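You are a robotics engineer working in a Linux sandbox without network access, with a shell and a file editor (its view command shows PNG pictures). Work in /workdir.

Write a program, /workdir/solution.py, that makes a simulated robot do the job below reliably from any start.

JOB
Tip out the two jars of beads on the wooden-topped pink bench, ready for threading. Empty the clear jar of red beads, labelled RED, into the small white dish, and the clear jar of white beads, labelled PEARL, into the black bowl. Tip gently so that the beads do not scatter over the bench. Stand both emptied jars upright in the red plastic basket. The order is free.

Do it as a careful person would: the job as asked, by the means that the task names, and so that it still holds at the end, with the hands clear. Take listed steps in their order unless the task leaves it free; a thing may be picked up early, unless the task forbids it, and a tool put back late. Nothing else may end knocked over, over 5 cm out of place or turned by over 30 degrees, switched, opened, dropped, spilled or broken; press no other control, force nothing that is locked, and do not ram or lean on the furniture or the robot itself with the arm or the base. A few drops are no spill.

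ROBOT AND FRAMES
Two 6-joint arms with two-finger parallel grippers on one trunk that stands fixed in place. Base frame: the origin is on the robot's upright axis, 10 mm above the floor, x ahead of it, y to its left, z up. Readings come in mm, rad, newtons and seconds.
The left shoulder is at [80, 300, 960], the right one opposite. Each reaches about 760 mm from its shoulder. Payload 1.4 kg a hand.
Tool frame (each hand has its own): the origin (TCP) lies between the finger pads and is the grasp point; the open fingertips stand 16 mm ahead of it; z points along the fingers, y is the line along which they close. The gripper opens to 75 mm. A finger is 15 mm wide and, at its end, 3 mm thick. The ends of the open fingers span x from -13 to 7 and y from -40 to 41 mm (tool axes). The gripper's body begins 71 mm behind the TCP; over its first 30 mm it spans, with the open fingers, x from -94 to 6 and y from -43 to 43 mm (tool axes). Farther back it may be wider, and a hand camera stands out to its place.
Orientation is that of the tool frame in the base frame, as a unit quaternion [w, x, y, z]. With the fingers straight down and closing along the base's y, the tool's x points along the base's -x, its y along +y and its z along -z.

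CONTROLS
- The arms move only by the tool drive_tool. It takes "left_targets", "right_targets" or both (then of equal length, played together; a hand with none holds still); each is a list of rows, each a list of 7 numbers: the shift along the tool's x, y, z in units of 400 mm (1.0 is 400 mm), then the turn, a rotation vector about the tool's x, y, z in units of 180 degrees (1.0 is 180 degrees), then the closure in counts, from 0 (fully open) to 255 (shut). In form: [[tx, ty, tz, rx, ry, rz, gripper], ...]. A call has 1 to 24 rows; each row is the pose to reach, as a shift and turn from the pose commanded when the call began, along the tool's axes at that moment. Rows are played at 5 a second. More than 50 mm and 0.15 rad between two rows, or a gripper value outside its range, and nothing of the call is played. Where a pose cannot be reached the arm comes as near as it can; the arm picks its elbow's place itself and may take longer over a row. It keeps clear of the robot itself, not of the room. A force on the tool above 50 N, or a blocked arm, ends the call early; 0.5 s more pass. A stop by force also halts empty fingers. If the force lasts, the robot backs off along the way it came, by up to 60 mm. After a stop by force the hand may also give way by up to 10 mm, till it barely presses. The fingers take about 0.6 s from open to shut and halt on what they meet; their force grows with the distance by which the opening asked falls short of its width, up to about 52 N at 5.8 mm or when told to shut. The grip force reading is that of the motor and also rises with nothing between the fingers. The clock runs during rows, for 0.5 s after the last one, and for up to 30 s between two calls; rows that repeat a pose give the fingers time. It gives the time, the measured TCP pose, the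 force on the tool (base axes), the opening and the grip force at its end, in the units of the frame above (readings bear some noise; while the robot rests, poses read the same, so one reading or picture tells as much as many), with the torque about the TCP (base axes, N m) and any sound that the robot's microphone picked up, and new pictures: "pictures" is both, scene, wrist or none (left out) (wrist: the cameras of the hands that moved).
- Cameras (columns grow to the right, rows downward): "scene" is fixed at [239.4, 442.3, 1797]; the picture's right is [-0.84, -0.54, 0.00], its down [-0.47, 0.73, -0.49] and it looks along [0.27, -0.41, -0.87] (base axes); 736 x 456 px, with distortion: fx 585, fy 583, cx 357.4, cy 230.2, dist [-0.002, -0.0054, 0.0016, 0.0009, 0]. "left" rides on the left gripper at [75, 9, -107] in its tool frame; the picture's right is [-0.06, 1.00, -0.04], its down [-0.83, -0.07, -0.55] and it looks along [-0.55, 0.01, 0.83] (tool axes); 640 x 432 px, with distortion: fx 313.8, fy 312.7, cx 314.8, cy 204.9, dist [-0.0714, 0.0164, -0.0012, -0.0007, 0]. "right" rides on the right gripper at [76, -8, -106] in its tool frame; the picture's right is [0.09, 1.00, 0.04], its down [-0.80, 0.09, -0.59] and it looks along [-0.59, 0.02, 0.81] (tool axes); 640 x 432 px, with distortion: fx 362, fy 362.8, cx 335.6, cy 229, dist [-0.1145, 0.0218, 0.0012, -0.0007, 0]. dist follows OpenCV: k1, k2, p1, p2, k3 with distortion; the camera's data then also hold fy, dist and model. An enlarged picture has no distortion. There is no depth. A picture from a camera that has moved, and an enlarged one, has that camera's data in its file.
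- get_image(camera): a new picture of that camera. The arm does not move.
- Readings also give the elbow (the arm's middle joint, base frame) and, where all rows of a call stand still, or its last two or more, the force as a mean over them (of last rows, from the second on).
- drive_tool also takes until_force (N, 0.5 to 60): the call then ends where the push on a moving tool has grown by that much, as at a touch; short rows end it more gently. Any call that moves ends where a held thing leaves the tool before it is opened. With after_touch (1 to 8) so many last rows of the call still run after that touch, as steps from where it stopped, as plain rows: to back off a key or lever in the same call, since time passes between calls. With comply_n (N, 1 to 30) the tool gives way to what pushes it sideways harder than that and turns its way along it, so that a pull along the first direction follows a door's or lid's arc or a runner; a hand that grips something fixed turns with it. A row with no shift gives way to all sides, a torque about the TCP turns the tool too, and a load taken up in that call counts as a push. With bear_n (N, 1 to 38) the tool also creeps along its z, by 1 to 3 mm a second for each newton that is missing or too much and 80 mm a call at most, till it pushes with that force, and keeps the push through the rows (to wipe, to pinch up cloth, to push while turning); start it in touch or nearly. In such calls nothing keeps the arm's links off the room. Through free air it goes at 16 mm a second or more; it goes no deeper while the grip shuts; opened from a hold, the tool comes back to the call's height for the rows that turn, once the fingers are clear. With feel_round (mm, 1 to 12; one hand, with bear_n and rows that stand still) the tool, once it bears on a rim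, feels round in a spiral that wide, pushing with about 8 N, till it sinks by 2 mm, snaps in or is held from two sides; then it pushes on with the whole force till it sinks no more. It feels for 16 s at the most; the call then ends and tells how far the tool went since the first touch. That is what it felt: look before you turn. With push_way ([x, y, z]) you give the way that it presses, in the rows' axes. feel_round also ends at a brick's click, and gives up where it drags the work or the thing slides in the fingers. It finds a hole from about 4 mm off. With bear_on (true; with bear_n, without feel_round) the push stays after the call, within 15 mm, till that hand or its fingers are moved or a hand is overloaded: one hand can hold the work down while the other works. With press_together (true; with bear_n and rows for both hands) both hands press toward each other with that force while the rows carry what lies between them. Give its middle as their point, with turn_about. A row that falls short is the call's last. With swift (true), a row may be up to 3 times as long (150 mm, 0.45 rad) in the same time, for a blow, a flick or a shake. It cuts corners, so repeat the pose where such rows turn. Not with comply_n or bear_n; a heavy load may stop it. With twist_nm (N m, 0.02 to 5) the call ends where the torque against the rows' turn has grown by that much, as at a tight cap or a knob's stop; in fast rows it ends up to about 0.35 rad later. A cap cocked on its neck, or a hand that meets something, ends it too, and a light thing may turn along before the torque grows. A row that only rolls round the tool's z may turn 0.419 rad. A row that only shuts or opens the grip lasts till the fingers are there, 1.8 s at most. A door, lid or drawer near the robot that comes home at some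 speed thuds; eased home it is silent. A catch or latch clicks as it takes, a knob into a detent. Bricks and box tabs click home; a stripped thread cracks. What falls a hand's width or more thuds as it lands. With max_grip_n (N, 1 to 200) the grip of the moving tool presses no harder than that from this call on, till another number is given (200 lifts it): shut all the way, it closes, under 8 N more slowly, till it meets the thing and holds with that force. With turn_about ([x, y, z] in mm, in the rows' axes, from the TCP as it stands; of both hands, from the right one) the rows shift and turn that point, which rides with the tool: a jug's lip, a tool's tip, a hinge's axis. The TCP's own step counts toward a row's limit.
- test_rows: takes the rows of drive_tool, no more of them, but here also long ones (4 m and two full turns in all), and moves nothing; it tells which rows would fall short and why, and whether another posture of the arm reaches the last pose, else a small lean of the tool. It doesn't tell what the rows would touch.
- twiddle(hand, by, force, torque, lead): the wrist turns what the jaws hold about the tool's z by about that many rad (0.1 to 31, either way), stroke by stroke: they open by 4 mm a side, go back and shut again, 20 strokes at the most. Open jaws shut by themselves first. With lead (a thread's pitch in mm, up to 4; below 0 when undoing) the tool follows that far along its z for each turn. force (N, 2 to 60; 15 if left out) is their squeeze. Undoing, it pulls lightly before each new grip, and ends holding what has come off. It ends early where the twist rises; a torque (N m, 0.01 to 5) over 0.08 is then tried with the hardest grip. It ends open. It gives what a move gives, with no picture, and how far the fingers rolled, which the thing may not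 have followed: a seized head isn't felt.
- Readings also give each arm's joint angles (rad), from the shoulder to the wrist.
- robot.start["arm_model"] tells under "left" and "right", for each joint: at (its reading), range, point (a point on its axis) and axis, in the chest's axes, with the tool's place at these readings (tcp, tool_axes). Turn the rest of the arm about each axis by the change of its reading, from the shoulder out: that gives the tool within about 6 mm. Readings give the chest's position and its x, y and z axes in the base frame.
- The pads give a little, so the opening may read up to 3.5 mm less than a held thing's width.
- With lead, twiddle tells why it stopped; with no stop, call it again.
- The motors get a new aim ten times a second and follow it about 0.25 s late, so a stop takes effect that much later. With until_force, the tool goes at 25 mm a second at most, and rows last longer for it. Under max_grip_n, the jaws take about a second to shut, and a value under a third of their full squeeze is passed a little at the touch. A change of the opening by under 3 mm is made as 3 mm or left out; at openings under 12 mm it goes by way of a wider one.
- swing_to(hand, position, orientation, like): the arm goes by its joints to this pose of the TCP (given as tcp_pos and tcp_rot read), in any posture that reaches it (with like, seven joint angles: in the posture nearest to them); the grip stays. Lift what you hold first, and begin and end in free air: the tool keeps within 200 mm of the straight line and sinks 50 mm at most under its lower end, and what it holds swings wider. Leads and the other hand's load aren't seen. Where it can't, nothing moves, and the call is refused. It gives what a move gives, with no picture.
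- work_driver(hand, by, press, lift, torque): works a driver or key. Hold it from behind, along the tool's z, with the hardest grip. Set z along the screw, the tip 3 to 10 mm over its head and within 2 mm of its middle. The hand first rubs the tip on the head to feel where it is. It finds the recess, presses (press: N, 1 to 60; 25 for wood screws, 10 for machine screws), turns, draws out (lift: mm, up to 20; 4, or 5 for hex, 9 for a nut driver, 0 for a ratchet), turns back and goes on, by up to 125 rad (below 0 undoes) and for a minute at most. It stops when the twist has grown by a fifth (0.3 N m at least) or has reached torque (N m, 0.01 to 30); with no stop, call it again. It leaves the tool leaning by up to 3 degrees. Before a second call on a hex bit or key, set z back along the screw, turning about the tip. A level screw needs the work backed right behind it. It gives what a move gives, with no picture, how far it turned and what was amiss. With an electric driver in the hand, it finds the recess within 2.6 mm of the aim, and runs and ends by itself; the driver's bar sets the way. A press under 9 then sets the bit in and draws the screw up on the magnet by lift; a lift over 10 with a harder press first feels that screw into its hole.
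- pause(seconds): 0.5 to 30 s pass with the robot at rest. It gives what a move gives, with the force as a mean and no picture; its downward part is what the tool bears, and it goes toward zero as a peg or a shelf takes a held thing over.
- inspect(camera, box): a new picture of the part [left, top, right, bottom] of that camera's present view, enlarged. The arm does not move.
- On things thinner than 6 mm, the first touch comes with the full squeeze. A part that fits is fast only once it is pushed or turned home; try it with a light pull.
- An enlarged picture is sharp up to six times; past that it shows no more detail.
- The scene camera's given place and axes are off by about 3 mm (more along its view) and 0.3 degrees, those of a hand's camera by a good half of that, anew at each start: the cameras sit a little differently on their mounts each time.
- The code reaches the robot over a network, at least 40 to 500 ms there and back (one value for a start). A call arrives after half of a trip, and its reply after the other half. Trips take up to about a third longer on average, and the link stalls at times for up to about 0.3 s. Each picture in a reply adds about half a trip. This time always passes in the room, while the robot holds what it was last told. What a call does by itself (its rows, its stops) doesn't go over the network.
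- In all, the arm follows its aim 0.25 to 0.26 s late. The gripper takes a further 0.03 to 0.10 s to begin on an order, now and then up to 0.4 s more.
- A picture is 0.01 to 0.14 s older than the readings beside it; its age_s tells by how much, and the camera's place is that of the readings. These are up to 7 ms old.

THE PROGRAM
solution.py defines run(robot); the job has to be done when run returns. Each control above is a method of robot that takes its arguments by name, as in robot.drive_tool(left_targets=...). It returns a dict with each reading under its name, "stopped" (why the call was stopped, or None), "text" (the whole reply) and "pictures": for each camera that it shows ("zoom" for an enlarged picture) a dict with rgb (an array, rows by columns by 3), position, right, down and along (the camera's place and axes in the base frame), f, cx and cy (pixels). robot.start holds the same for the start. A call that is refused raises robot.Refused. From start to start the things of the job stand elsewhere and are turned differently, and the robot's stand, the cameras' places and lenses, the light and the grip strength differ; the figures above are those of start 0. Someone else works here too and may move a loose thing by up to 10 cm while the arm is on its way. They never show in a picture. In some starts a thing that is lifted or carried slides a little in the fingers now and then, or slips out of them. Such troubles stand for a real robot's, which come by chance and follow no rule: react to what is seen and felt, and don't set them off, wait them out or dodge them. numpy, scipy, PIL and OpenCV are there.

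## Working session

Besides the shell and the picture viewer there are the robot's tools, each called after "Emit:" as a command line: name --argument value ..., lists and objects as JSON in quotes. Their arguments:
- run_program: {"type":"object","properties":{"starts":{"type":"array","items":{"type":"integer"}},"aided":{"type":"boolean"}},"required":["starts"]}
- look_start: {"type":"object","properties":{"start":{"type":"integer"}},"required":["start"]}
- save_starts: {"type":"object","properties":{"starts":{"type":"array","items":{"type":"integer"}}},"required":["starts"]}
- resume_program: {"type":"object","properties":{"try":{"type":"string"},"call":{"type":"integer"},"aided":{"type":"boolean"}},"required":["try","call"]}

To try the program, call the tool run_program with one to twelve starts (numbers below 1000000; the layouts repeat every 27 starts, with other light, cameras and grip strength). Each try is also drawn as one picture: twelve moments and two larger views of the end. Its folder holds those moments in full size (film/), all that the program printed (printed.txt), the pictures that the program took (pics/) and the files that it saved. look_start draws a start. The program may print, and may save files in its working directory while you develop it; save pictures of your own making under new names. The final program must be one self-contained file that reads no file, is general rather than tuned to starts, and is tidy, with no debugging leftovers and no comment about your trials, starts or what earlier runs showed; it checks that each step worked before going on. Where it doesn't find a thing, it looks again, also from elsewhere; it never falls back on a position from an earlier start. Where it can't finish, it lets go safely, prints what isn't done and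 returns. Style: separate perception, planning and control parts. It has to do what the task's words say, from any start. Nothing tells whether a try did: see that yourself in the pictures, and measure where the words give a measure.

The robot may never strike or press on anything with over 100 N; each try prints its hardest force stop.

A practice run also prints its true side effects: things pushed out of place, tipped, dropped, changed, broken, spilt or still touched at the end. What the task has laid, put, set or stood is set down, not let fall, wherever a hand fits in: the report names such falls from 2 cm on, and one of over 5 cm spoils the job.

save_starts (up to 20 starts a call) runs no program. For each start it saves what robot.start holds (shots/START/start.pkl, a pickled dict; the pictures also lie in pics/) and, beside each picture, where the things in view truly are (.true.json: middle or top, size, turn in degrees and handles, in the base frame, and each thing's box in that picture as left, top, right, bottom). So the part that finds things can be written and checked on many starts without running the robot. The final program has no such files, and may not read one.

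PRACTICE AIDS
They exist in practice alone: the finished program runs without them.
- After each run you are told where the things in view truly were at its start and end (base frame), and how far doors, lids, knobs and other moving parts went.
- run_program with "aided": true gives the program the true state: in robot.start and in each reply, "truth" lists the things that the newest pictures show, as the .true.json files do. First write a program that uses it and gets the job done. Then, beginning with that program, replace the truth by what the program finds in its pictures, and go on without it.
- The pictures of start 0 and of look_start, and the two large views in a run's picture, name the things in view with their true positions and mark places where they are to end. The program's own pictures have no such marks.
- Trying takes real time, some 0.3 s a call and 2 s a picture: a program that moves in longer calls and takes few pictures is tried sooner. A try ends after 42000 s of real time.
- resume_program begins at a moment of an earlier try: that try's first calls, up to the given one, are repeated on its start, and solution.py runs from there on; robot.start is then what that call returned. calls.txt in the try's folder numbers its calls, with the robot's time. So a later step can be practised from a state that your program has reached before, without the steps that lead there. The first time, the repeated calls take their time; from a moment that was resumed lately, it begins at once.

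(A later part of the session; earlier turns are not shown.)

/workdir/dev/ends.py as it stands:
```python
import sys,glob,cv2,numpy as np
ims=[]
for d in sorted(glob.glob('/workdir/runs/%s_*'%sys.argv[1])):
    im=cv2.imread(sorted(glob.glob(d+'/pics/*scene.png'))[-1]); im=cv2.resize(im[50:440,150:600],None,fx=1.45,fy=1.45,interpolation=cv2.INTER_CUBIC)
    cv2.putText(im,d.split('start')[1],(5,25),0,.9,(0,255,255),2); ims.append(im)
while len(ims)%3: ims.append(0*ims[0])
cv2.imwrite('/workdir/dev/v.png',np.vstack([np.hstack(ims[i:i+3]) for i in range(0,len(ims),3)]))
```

View /workdir/dev/v.png

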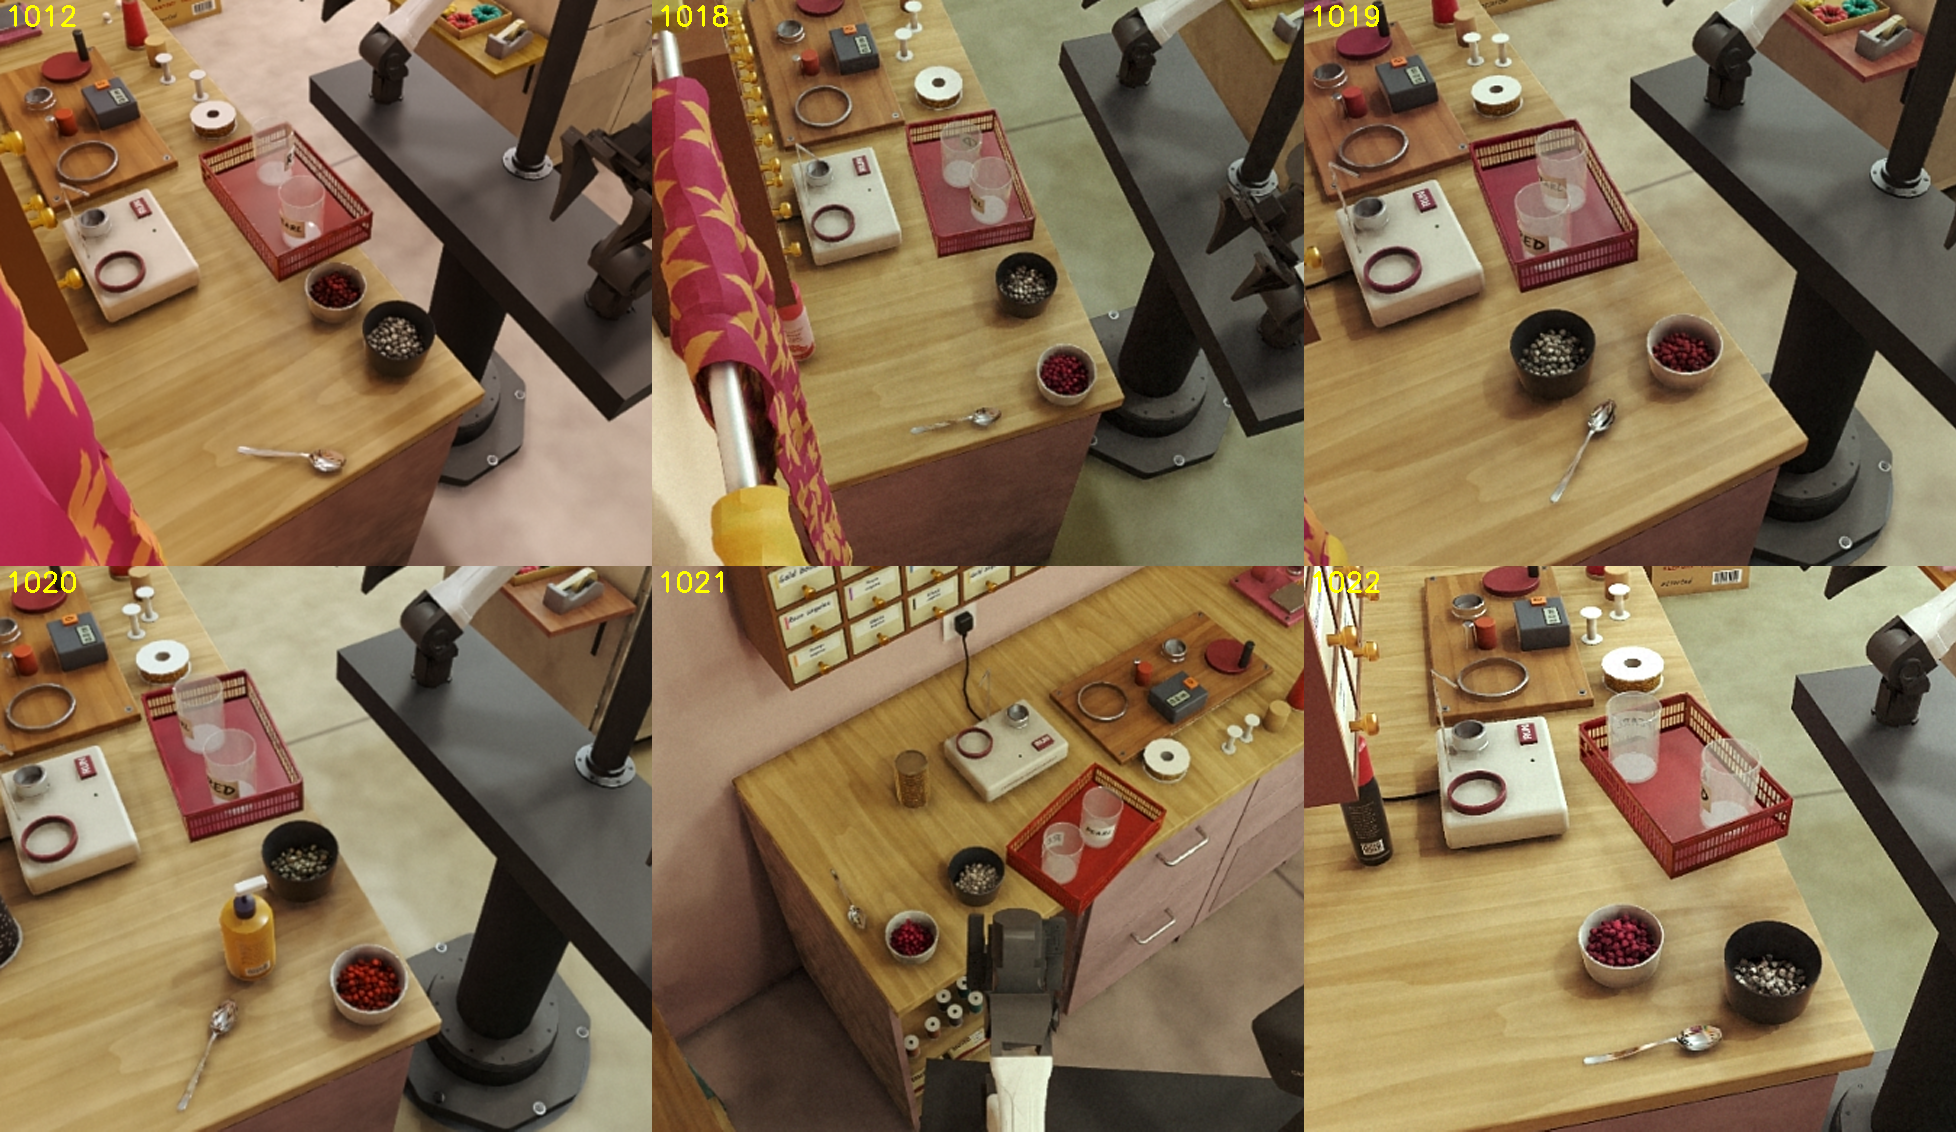

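Emit:
run_program --starts '[1023,1024,1025,1026,1035,1039]'

```text
start 1023: the program ran to its end; ended at 645 s after 315 calls; force stops 0; side effects: none; picture: runs/024_start1023/film.png
truly, at the start (base frame, mm): red bead jar middle [773.0, 5.0, 904.0], turned 134.0 degrees; bead dish middle [429.0, 148.0, 874.0], turned 170.0 degrees; narrow red basket top [427.0, -297.0, 858.0], turned -179.0 degrees; pearl bead jar middle [724.0, -128.0, 904.0], turned -111.0 degrees; tint bowl middle [467.0, -11.0, 882.0], turned 49.0 degrees; plastic basket middle [427.0, -297.0, 884.0], turned -179.0 degrees; spool winder switch middle [583.0, -334.0, 906.0], slid to -0.0 (shut 0.0, open 2.0); thread spool winder middle [633.0, -284.0, 955.0], turned -96.0 degrees; bead spoon middle [620.0, 136.0, 861.0], turned 169.0 degrees; spool winder spindle middle [658.0, -337.0, 915.0], turned to -0.0 degrees (shut 0.0, open 360.0); empty spool middle [352.0, -638.0, 880.0], turned 174.0 degrees; perfume box middle [625.0, 14.0, 917.0], turned 91.0 degrees; lace meter zero key middle [490.0, -664.0, 916.0], slid to -0.0 (shut 0.0, open 2.0); empty spool middle [347.0, -688.0, 880.0], turned 174.0 degrees; thread spool winder cord middle [817.0, -350.0, 874.0]
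truly, at the end (base frame, mm): red bead jar middle [454.0, -356.0, 908.0], turned 86.0 degrees; bead dish middle [429.0, 148.0, 874.0], turned 170.0 degrees; pearl bead jar middle [430.0, -221.0, 908.0], turned -124.0 degrees; tint bowl middle [467.0, -11.0, 882.0], turned 49.0 degrees; plastic basket middle [427.0, -297.0, 884.0], turned -179.0 degrees; lace roll middle [377.0, -523.0, 868.0], turned 167.0 degrees; spool winder switch middle [583.0, -334.0, 906.0], slid to -0.0 (shut 0.0, open 2.0); empty spool middle [352.0, -638.0, 880.0], turned 174.0 degrees
truly, parts that move: spool winder switch slides from 0 (shut) to 2 (open) mm: -0 at the start, -0 to -0 on the way, -0 at the end; spool winder spindle turns from 0 (shut) to 360 (open) degrees: -0 at the start, -0 to -0 on the way, -0 at the end; lace meter zero key slides from 0 (shut) to 2 (open) mm: -0 at the start, -0 to -0 on the way, -0 at the end; orange sequins drawer slides from 0 (shut) to 115 (open) mm: -0 at the start, -0 to -0 on the way, -0 at the end; black sequins drawer slides from 0 (shut) to 115 (open) mm: 0 at the start, 0 to 0 on the way, 0 at the end; white sequins drawer slides from 0 (shut) to 115 (open) mm: 0 at the start, 0 to 0 on the way, 0 at the end; blue sequins drawer slides from 0 (shut) to 115 (open) mm: 0 at the start, 0 to 0 on the way, 0 at the end; purple sequins drawer slides from 0 (shut) to 115 (open) mm: 0 at the start, 0 to 0 on the way, 0 at the end
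Planning anew: the right arm stopped: stopped in row 5 (right hand): the held thing left the tool; the commanded pose is now the measured one.
Planning anew: the PEARL jar has slipped out of the fingers.
Planning anew: the PEARL jar is not seen upright where it was put.
Planning anew: the left arm stopped: stopped in row 6 (left hand): the held thing left the tool; the commanded pose is now the measured one.
Planning anew: the RED jar has slipped out of the fingers.

start 1024: the program ran to its end; ended at 633 s after 286 calls; force stops 0; side effects: none; picture: runs/024_start1024/film.png
truly, at the start (base frame, mm): red bead jar middle [784.0, 172.0, 902.0], turned 19.0 degrees; bead dish middle [463.0, -22.0, 872.0], turned -140.0 degrees; narrow red basket top [480.0, -284.0, 856.0], turned 25.0 degrees; pearl bead jar middle [678.0, -76.0, 902.0], turned -68.0 degrees; tint bowl middle [432.0, 123.0, 880.0], turned -84.0 degrees; plastic basket middle [480.0, -284.0, 882.0], turned 25.0 degrees; lace roll middle [506.0, -493.0, 866.0], turned -171.0 degrees; bead spoon middle [615.0, 120.0, 859.0], turned -149.0 degrees; broad bangle middle [139.0, 562.0, 861.0], turned -175.0 degrees; spool winder switch middle [674.0, -306.0, 904.0], slid to -0.0 (shut 0.0, open 2.0); bangle set middle [706.0, 62.0, 917.0], turned -172.0 degrees; thread spool winder middle [713.0, -247.0, 953.0], turned -85.0 degrees; lace bench second upper drawer middle [559.0, -470.0, 586.0], slid to 0.0 (shut 0.0, open 340.0); spool winder spindle middle [748.0, -294.0, 913.0], turned to -0.0 degrees (shut 0.0, open 360.0)
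truly, at the end (base frame, mm): red bead jar middle [483.0, -366.0, 906.0], turned 54.0 degrees; bead dish middle [463.0, -22.0, 872.0], turned -140.0 degrees; narrow red basket top [480.0, -284.0, 856.0], turned 25.0 degrees; pearl bead jar middle [470.0, -251.0, 906.0], turned -119.0 degrees; tint bowl middle [432.0, 123.0, 880.0], turned -84.0 degrees; plastic basket middle [480.0, -284.0, 882.0], turned 25.0 degrees; broad bangle middle [139.0, 562.0, 861.0], turned -175.0 degrees; lace roll middle [506.0, -493.0, 866.0], turned -171.0 degrees; polishing rouge bar middle [-14.0, 577.0, 865.0], turned -5.0 degrees
truly, parts that move: spool winder switch slides from 0 (shut) to 2 (open) mm: -0 at the start, -0 to -0 on the way, -0 at the end; lace bench second upper drawer slides from 0 (shut) to 340 (open) mm: 0 at the start, 0 to 0 on the way, 0 at the end; spool winder spindle turns from 0 (shut) to 360 (open) degrees: -0 at the start, -0 to -0 on the way, -0 at the end; orange sequins drawer slides from 0 (shut) to 115 (open) mm: 0 at the start, 0 to 0 on the way, 0 at the end; white sequins drawer slides from 0 (shut) to 115 (open) mm: 0 at the start, 0 to 0 on the way, 0 at the end; black sequins drawer slides from 0 (shut) to 115 (open) mm: 0 at the start, 0 to 0 on the way, 0 at the end; rose sequins drawer slides from 0 (shut) to 115 (open) mm: -0 at the start, -0 to -0 on the way, -0 at the end; lace meter zero key slides from 0 (shut) to 2 (open) mm: -0 at the start, -0 to -0 on the way, -0 at the end
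Planning anew: the RED jar is not seen upright where it was put.

start 1025: the program ran to its end; ended at 428 s after 185 calls; force stops 0; side effects: none; picture: runs/024_start1025/film.png
truly, at the start (base frame, mm): red bead jar middle [811.0, 186.0, 897.0], turned 167.0 degrees; bead dish middle [426.0, 226.0, 867.0], turned 75.0 degrees; narrow red basket top [441.0, -139.0, 851.0], turned -1.0 degrees; pearl bead jar middle [605.0, 25.0, 897.0], turned 100.0 degrees; tint bowl middle [426.0, 98.0, 874.0], turned 15.0 degrees; lace roll middle [452.0, -439.0, 861.0], turned -150.0 degrees; plastic basket middle [441.0, -139.0, 877.0], turned -1.0 degrees; empty spool middle [402.0, -574.0, 876.0], turned 178.0 degrees; bead spoon middle [594.0, 186.0, 854.0], turned 124.0 degrees; spool winder switch middle [613.0, -257.0, 899.0], slid to -0.0 (shut 0.0, open 2.0); empty spool middle [400.0, -624.0, 876.0], turned 178.0 degrees; lace bench second upper drawer middle [478.0, -404.0, 581.0], slid to 0.0 (shut 0.0, open 340.0); thread spool winder middle [660.0, -203.0, 948.0], turned -92.0 degrees; lace meter zero key middle [541.0, -591.0, 909.0], slid to -0.0 (shut 0.0, open 2.0); spool winder spindle middle [688.0, -254.0, 907.0], turned to -0.0 degrees (shut 0.0, open 360.0)
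truly, at the end (base frame, mm): red bead jar middle [414.0, -69.0, 901.0], turned 126.0 degrees; bead dish middle [426.0, 226.0, 867.0], turned 75.0 degrees; narrow red basket top [441.0, -139.0, 851.0], turned -1.0 degrees; pearl bead jar middle [438.0, -195.0, 901.0], turned 131.0 degrees; tint bowl middle [426.0, 98.0, 874.0], turned 15.0 degrees; lace roll middle [452.0, -439.0, 861.0], turned -150.0 degrees; plastic basket middle [441.0, -139.0, 877.0], turned -1.0 degrees; empty spool middle [402.0, -574.0, 876.0], turned 178.0 degrees; empty spool middle [400.0, -624.0, 876.0], turned 178.0 degrees; spool winder switch middle [613.0, -257.0, 899.0], slid to -0.0 (shut 0.0, open 2.0)
truly, parts that move: spool winder switch slides from 0 (shut) to 2 (open) mm: -0 at the start, -0 to -0 on the way, -0 at the end; lace bench second upper drawer slides from 0 (shut) to 340 (open) mm: 0 at the start, 0 to 0 on the way, 0 at the end; lace meter zero key slides from 0 (shut) to 2 (open) mm: -0 at the start, -0 to -0 on the way, -0 at the end; spool winder spindle turns from 0 (shut) to 360 (open) degrees: -0 at the start, -0 to -0 on the way, -0 at the end; orange sequins drawer slides from 0 (shut) to 115 (open) mm: 0 at the start, 0 to 0 on the way, 0 at the end; rose sequins drawer slides from 0 (shut) to 115 (open) mm: 0 at the start, 0 to 0 on the way, 0 at the end; white sequins drawer slides from 0 (shut) to 115 (open) mm: 0 at the start, 0 to 0 on the way, 0 at the end; purple sequins drawer slides from 0 (shut) to 115 (open) mm: 0 at the start, 0 to 0 on the way, 0 at the end
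Planning anew: the RED jar is not seen upright where it was put.

start 1026: the program ran to its end; ended at 391 s after 169 calls; force stops 0; side effects: none; picture: runs/024_start1026/film.png
truly, at the start (base frame, mm): red bead jar middle [653.0, 28.0, 890.0], turned 134.0 degrees; bead dish middle [394.0, 139.0, 860.0], turned 30.0 degrees; narrow red basket top [458.0, -219.0, 844.0], turned 171.0 degrees; pearl bead jar middle [814.0, 195.0, 890.0], turned 171.0 degrees; tint bowl middle [504.0, 25.0, 868.0], turned 13.0 degrees; plastic basket middle [458.0, -219.0, 870.0], turned 171.0 degrees; lace roll middle [427.0, -470.0, 855.0], turned 131.0 degrees; bead spoon middle [618.0, 209.0, 847.0], turned -176.0 degrees; empty spool middle [375.0, -547.0, 870.0], turned 161.0 degrees; spool winder switch middle [615.0, -250.0, 892.0], slid to -0.0 (shut 0.0, open 2.0); empty spool middle [403.0, -618.0, 870.0], turned 178.0 degrees; lace bench second upper drawer middle [481.0, -398.0, 574.0], slid to 0.0 (shut 0.0, open 340.0); lace meter zero key middle [544.0, -585.0, 902.0], slid to -0.0 (shut 0.0, open 2.0); thread spool winder middle [662.0, -196.0, 942.0], turned -92.0 degrees; spool winder spindle middle [690.0, -247.0, 901.0], turned to -0.0 degrees (shut 0.0, open 360.0); card core middle [391.0, -688.0, 868.0], turned 178.0 degrees
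truly, at the end (base frame, mm): red bead jar middle [416.0, -267.0, 894.0], turned 116.0 degrees; bead dish middle [394.0, 139.0, 860.0], turned 30.0 degrees; narrow red basket top [458.0, -219.0, 844.0], turned 171.0 degrees; pearl bead jar middle [474.0, -174.0, 894.0], turned 143.0 degrees; tint bowl middle [504.0, 25.0, 868.0], turned 13.0 degrees; plastic basket middle [458.0, -219.0, 870.0], turned 171.0 degrees; lace roll middle [427.0, -470.0, 855.0], turned 131.0 degrees; empty spool middle [375.0, -547.0, 870.0], turned 161.0 degrees; empty spool middle [403.0, -618.0, 870.0], turned 178.0 degrees
truly, parts that move: spool winder switch slides from 0 (shut) to 2 (open) mm: -0 at the start, -0 to -0 on the way, -0 at the end; lace bench second upper drawer slides from 0 (shut) to 340 (open) mm: 0 at the start, 0 to 0 on the way, 0 at the end; lace meter zero key slides from 0 (shut) to 2 (open) mm: -0 at the start, -0 to -0 on the way, -0 at the end; spool winder spindle turns from 0 (shut) to 360 (open) degrees: -0 at the start, -0 to -0 on the way, -0 at the end; orange sequins drawer slides from 0 (shut) to 115 (open) mm: 0 at the start, 0 to 0 on the way, 0 at the end; rose sequins drawer slides from 0 (shut) to 115 (open) mm: 0 at the start, 0 to 0 on the way, 0 at the end; white sequins drawer slides from 0 (shut) to 115 (open) mm: 0 at the start, 0 to 0 on the way, 0 at the end; purple sequins drawer slides from 0 (shut) to 115 (open) mm: 0 at the start, 0 to 0 on the way, 0 at the end

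start 1035: the program ran to its end; ended at 370 s after 171 calls; force stops 0; side effects: none; picture: runs/024_start1035/film.png
truly, at the start (base frame, mm): red bead jar middle [614.0, 55.0, 907.0], turned 139.0 degrees; bead dish middle [419.0, 239.0, 877.0], turned 120.0 degrees; narrow red basket top [460.0, -172.0, 861.0], turned 179.0 degrees; pearl bead jar middle [816.0, 161.0, 907.0], turned -12.0 degrees; tint bowl middle [506.0, 72.0, 884.0], turned -68.0 degrees; lace roll middle [451.0, -421.0, 870.0], turned -166.0 degrees; plastic basket middle [460.0, -172.0, 887.0], turned 179.0 degrees; bead spoon middle [613.0, 216.0, 864.0], turned 155.0 degrees; spool winder switch middle [635.0, -214.0, 909.0], slid to -0.0 (shut 0.0, open 2.0); empty spool middle [476.0, -542.0, 885.0], turned -125.0 degrees; empty spool middle [426.0, -584.0, 885.0], turned 179.0 degrees; lace meter zero key middle [567.0, -550.0, 919.0], slid to -0.0 (shut 0.0, open 2.0); thread spool winder middle [682.0, -160.0, 958.0], turned -91.0 degrees; lace bench second upper drawer middle [502.0, -363.0, 591.0], slid to 0.0 (shut 0.0, open 340.0); spool winder spindle middle [710.0, -211.0, 917.0], turned to -0.0 degrees (shut 0.0, open 360.0); card core middle [414.0, -654.0, 885.0], turned 179.0 degrees
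truly, at the end (base frame, mm): red bead jar middle [460.0, -212.0, 911.0], turned 164.0 degrees; bead dish middle [419.0, 239.0, 877.0], turned 120.0 degrees; narrow red basket top [460.0, -172.0, 861.0], turned 179.0 degrees; pearl bead jar middle [465.0, -98.0, 911.0], turned -61.0 degrees; tint bowl middle [506.0, 72.0, 884.0], turned -68.0 degrees; lace roll middle [451.0, -421.0, 870.0], turned -166.0 degrees; plastic basket middle [460.0, -172.0, 887.0], turned 179.0 degrees; empty spool middle [426.0, -584.0, 885.0], turned 179.0 degrees; empty spool middle [476.0, -542.0, 885.0], turned -125.0 degrees; bead spoon middle [613.0, 216.0, 864.0], turned 155.0 degrees
truly, parts that move: spool winder switch slides from 0 (shut) to 2 (open) mm: -0 at the start, -0 to -0 on the way, -0 at the end; lace meter zero key slides from 0 (shut) to 2 (open) mm: -0 at the start, -0 to -0 on the way, -0 at the end; lace bench second upper drawer slides from 0 (shut) to 340 (open) mm: 0 at the start, 0 to 0 on the way, 0 at the end; spool winder spindle turns from 0 (shut) to 360 (open) degrees: -0 at the start, -0 to -0 on the way, -0 at the end; winder spindle turns from 0 (shut) to 360 (open) degrees: 0 at the start, 0 to 0 on the way, 0 at the end; silver sequins drawer slides from 0 (shut) to 115 (open) mm: 0 at the start, 0 to 0 on the way, 0 at the end; cream sequins drawer slides from 0 (shut) to 115 (open) mm: 0 at the start, 0 to 0 on the way, 0 at the end; orange sequins drawer slides from 0 (shut) to 115 (open) mm: 0 at the start, 0 to 0 on the way, 0 at the end

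start 1039: the program ran to its end; ended at 367 s after 149 calls; force stops 0; side effects: none; picture: runs/024_start1039/film.png
truly, at the start (base frame, mm): red bead jar middle [724.0, 246.0, 901.0], turned -83.0 degrees; bead dish middle [415.0, 88.0, 871.0], turned 170.0 degrees; narrow red basket top [389.0, -123.0, 855.0], turned -178.0 degrees; pearl bead jar middle [604.0, 47.0, 901.0], turned 108.0 degrees; tint bowl middle [385.0, 207.0, 879.0], turned 132.0 degrees; lace roll middle [398.0, -386.0, 866.0], turned 163.0 degrees; empty spool middle [384.0, -485.0, 878.0], turned 132.0 degrees; empty spool middle [419.0, -573.0, 878.0], turned -178.0 degrees; plastic basket middle [389.0, -123.0, 882.0], turned -178.0 degrees; bead spoon middle [591.0, 274.0, 858.0], turned 141.0 degrees; card core middle [411.0, -643.0, 878.0], turned -178.0 degrees; lace meter zero key middle [558.0, -531.0, 913.0], slid to -0.0 (shut 0.0, open 2.0); lace bench second upper drawer middle [483.0, -348.0, 585.0], slid to 0.0 (shut 0.0, open 340.0); spool winder switch middle [608.0, -192.0, 903.0], slid to -0.0 (shut 0.0, open 2.0); thread cone middle [423.0, -733.0, 910.0], turned -178.0 degrees; lace winder crank middle [585.0, -683.0, 883.0], turned to 0.0 degrees (shut 0.0, open 360.0)
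truly, at the end (base frame, mm): red bead jar middle [423.0, -42.0, 905.0], turned -124.0 degrees; bead dish middle [415.0, 88.0, 871.0], turned 170.0 degrees; narrow red basket top [389.0, -123.0, 855.0], turned -178.0 degrees; pearl bead jar middle [395.0, -202.0, 905.0], turned 72.0 degrees; tint bowl middle [385.0, 207.0, 879.0], turned 132.0 degrees; lace roll middle [398.0, -386.0, 866.0], turned 163.0 degrees; empty spool middle [384.0, -485.0, 878.0], turned 132.0 degrees; plastic basket middle [389.0, -123.0, 882.0], turned -178.0 degrees; empty spool middle [419.0, -573.0, 878.0], turned -178.0 degrees; bead spoon middle [591.0, 274.0, 858.0], turned 141.0 degrees; spool winder switch middle [608.0, -192.0, 903.0], slid to -0.0 (shut 0.0, open 2.0); lace meter zero key middle [558.0, -531.0, 913.0], slid to -0.0 (shut 0.0, open 2.0); card core middle [411.0, -643.0, 878.0], turned -178.0 degrees
truly, parts that move: lace meter zero key slides from 0 (shut) to 2 (open) mm: -0 at the start, -0 to -0 on the way, -0 at the end; lace bench second upper drawer slides from 0 (shut) to 340 (open) mm: 0 at the start, 0 to 0 on the way, 0 at the end; spool winder switch slides from 0 (shut) to 2 (open) mm: -0 at the start, -0 to -0 on the way, -0 at the end; lace winder crank turns from 0 (shut) to 360 (open) degrees: 0 at the start, 0 to 0 on the way, 0 at the end; spool winder spindle turns from 0 (shut) to 360 (open) degrees: -0 at the start, -0 to -0 on the way, -0 at the end; white sequins drawer slides from 0 (shut) to 115 (open) mm: 0 at the start, 0 to 0 on the way, 0 at the end; orange sequins drawer slides from 0 (shut) to 115 (open) mm: 0 at the start, 0 to 0 on the way, 0 at the end; purple sequins drawer slides from 0 (shut) to 115 (open) mm: 0 at the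 start, 0 to 0 on the way, 0 at the end
Planning anew: the white dish has been moved.
```

```bash
cd /workdir; python3 dev/ends.py 024; cmp solution.py dev/final_v8.py && cmp solution.py runs/024_start1039/solution.py && echo same; grep -nE 'open\(|pickle|truth|say\(|snap\(|#dbg|imwrite|imread' solution.py; grep -nE '^(import|from) ' solution.py; grep -c 'print(' solution.py
```

```text
same
11:from contextlib import suppress
12:from dataclasses import dataclass
13:from functools import cached_property
14:from itertools import combinations, product
16:import cv2
17:import numpy as np
18:from scipy import ndimage
19:from scipy.spatial.transform import Rotation
17
```

View /workdir/dev/v.png

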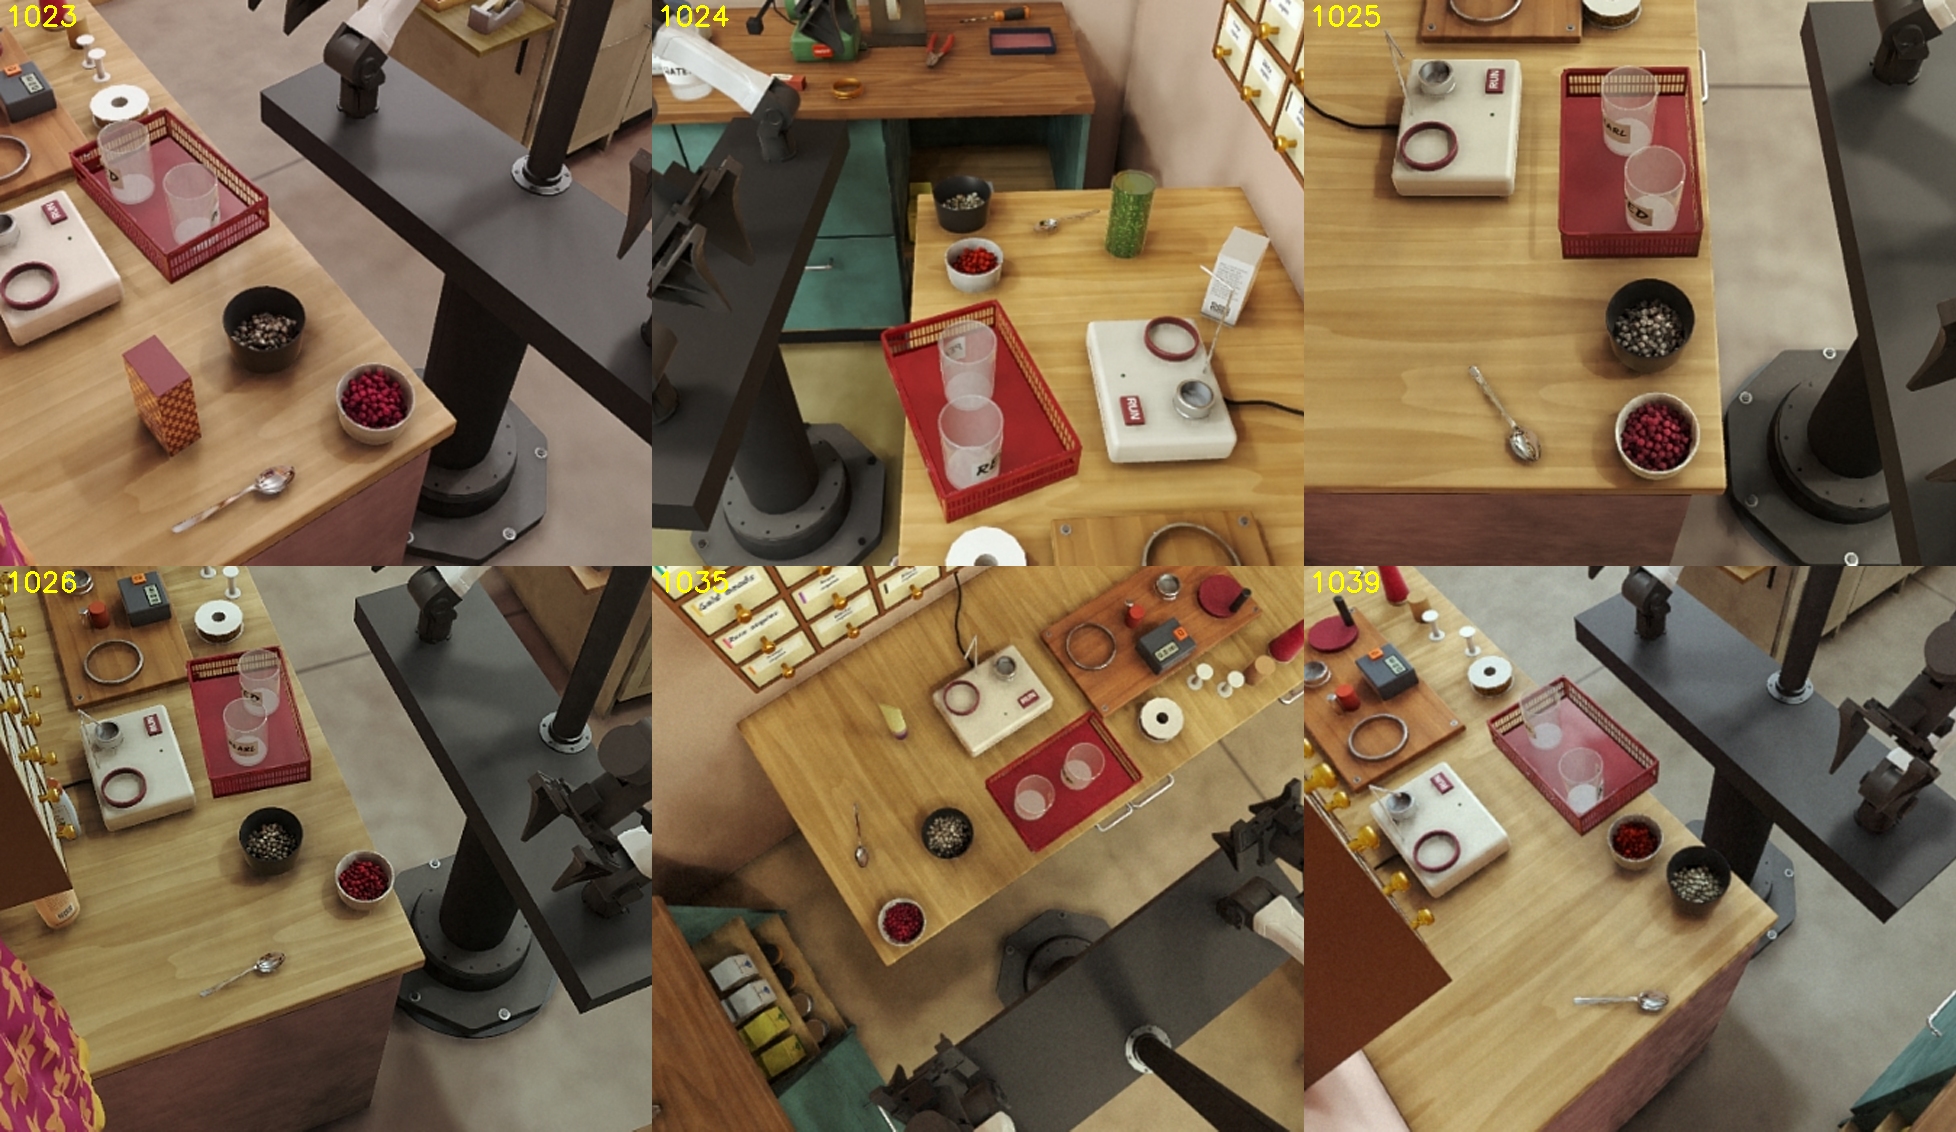

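```bash
cd /workdir && grep -nE '\bprint\(' solution.py; python3 dev/lint.py | tail -1
```

```text
2029:                print(f"Planning anew: {failure}.")
2049:                print(f"Not done: no beads have been tipped into the {vessel.name}.")
2051:                print(f"Not done: the {jar.name} does not stand empty in the basket.")
2059:        print(f"Giving up: {failure}.")
long [] blank3 0
```

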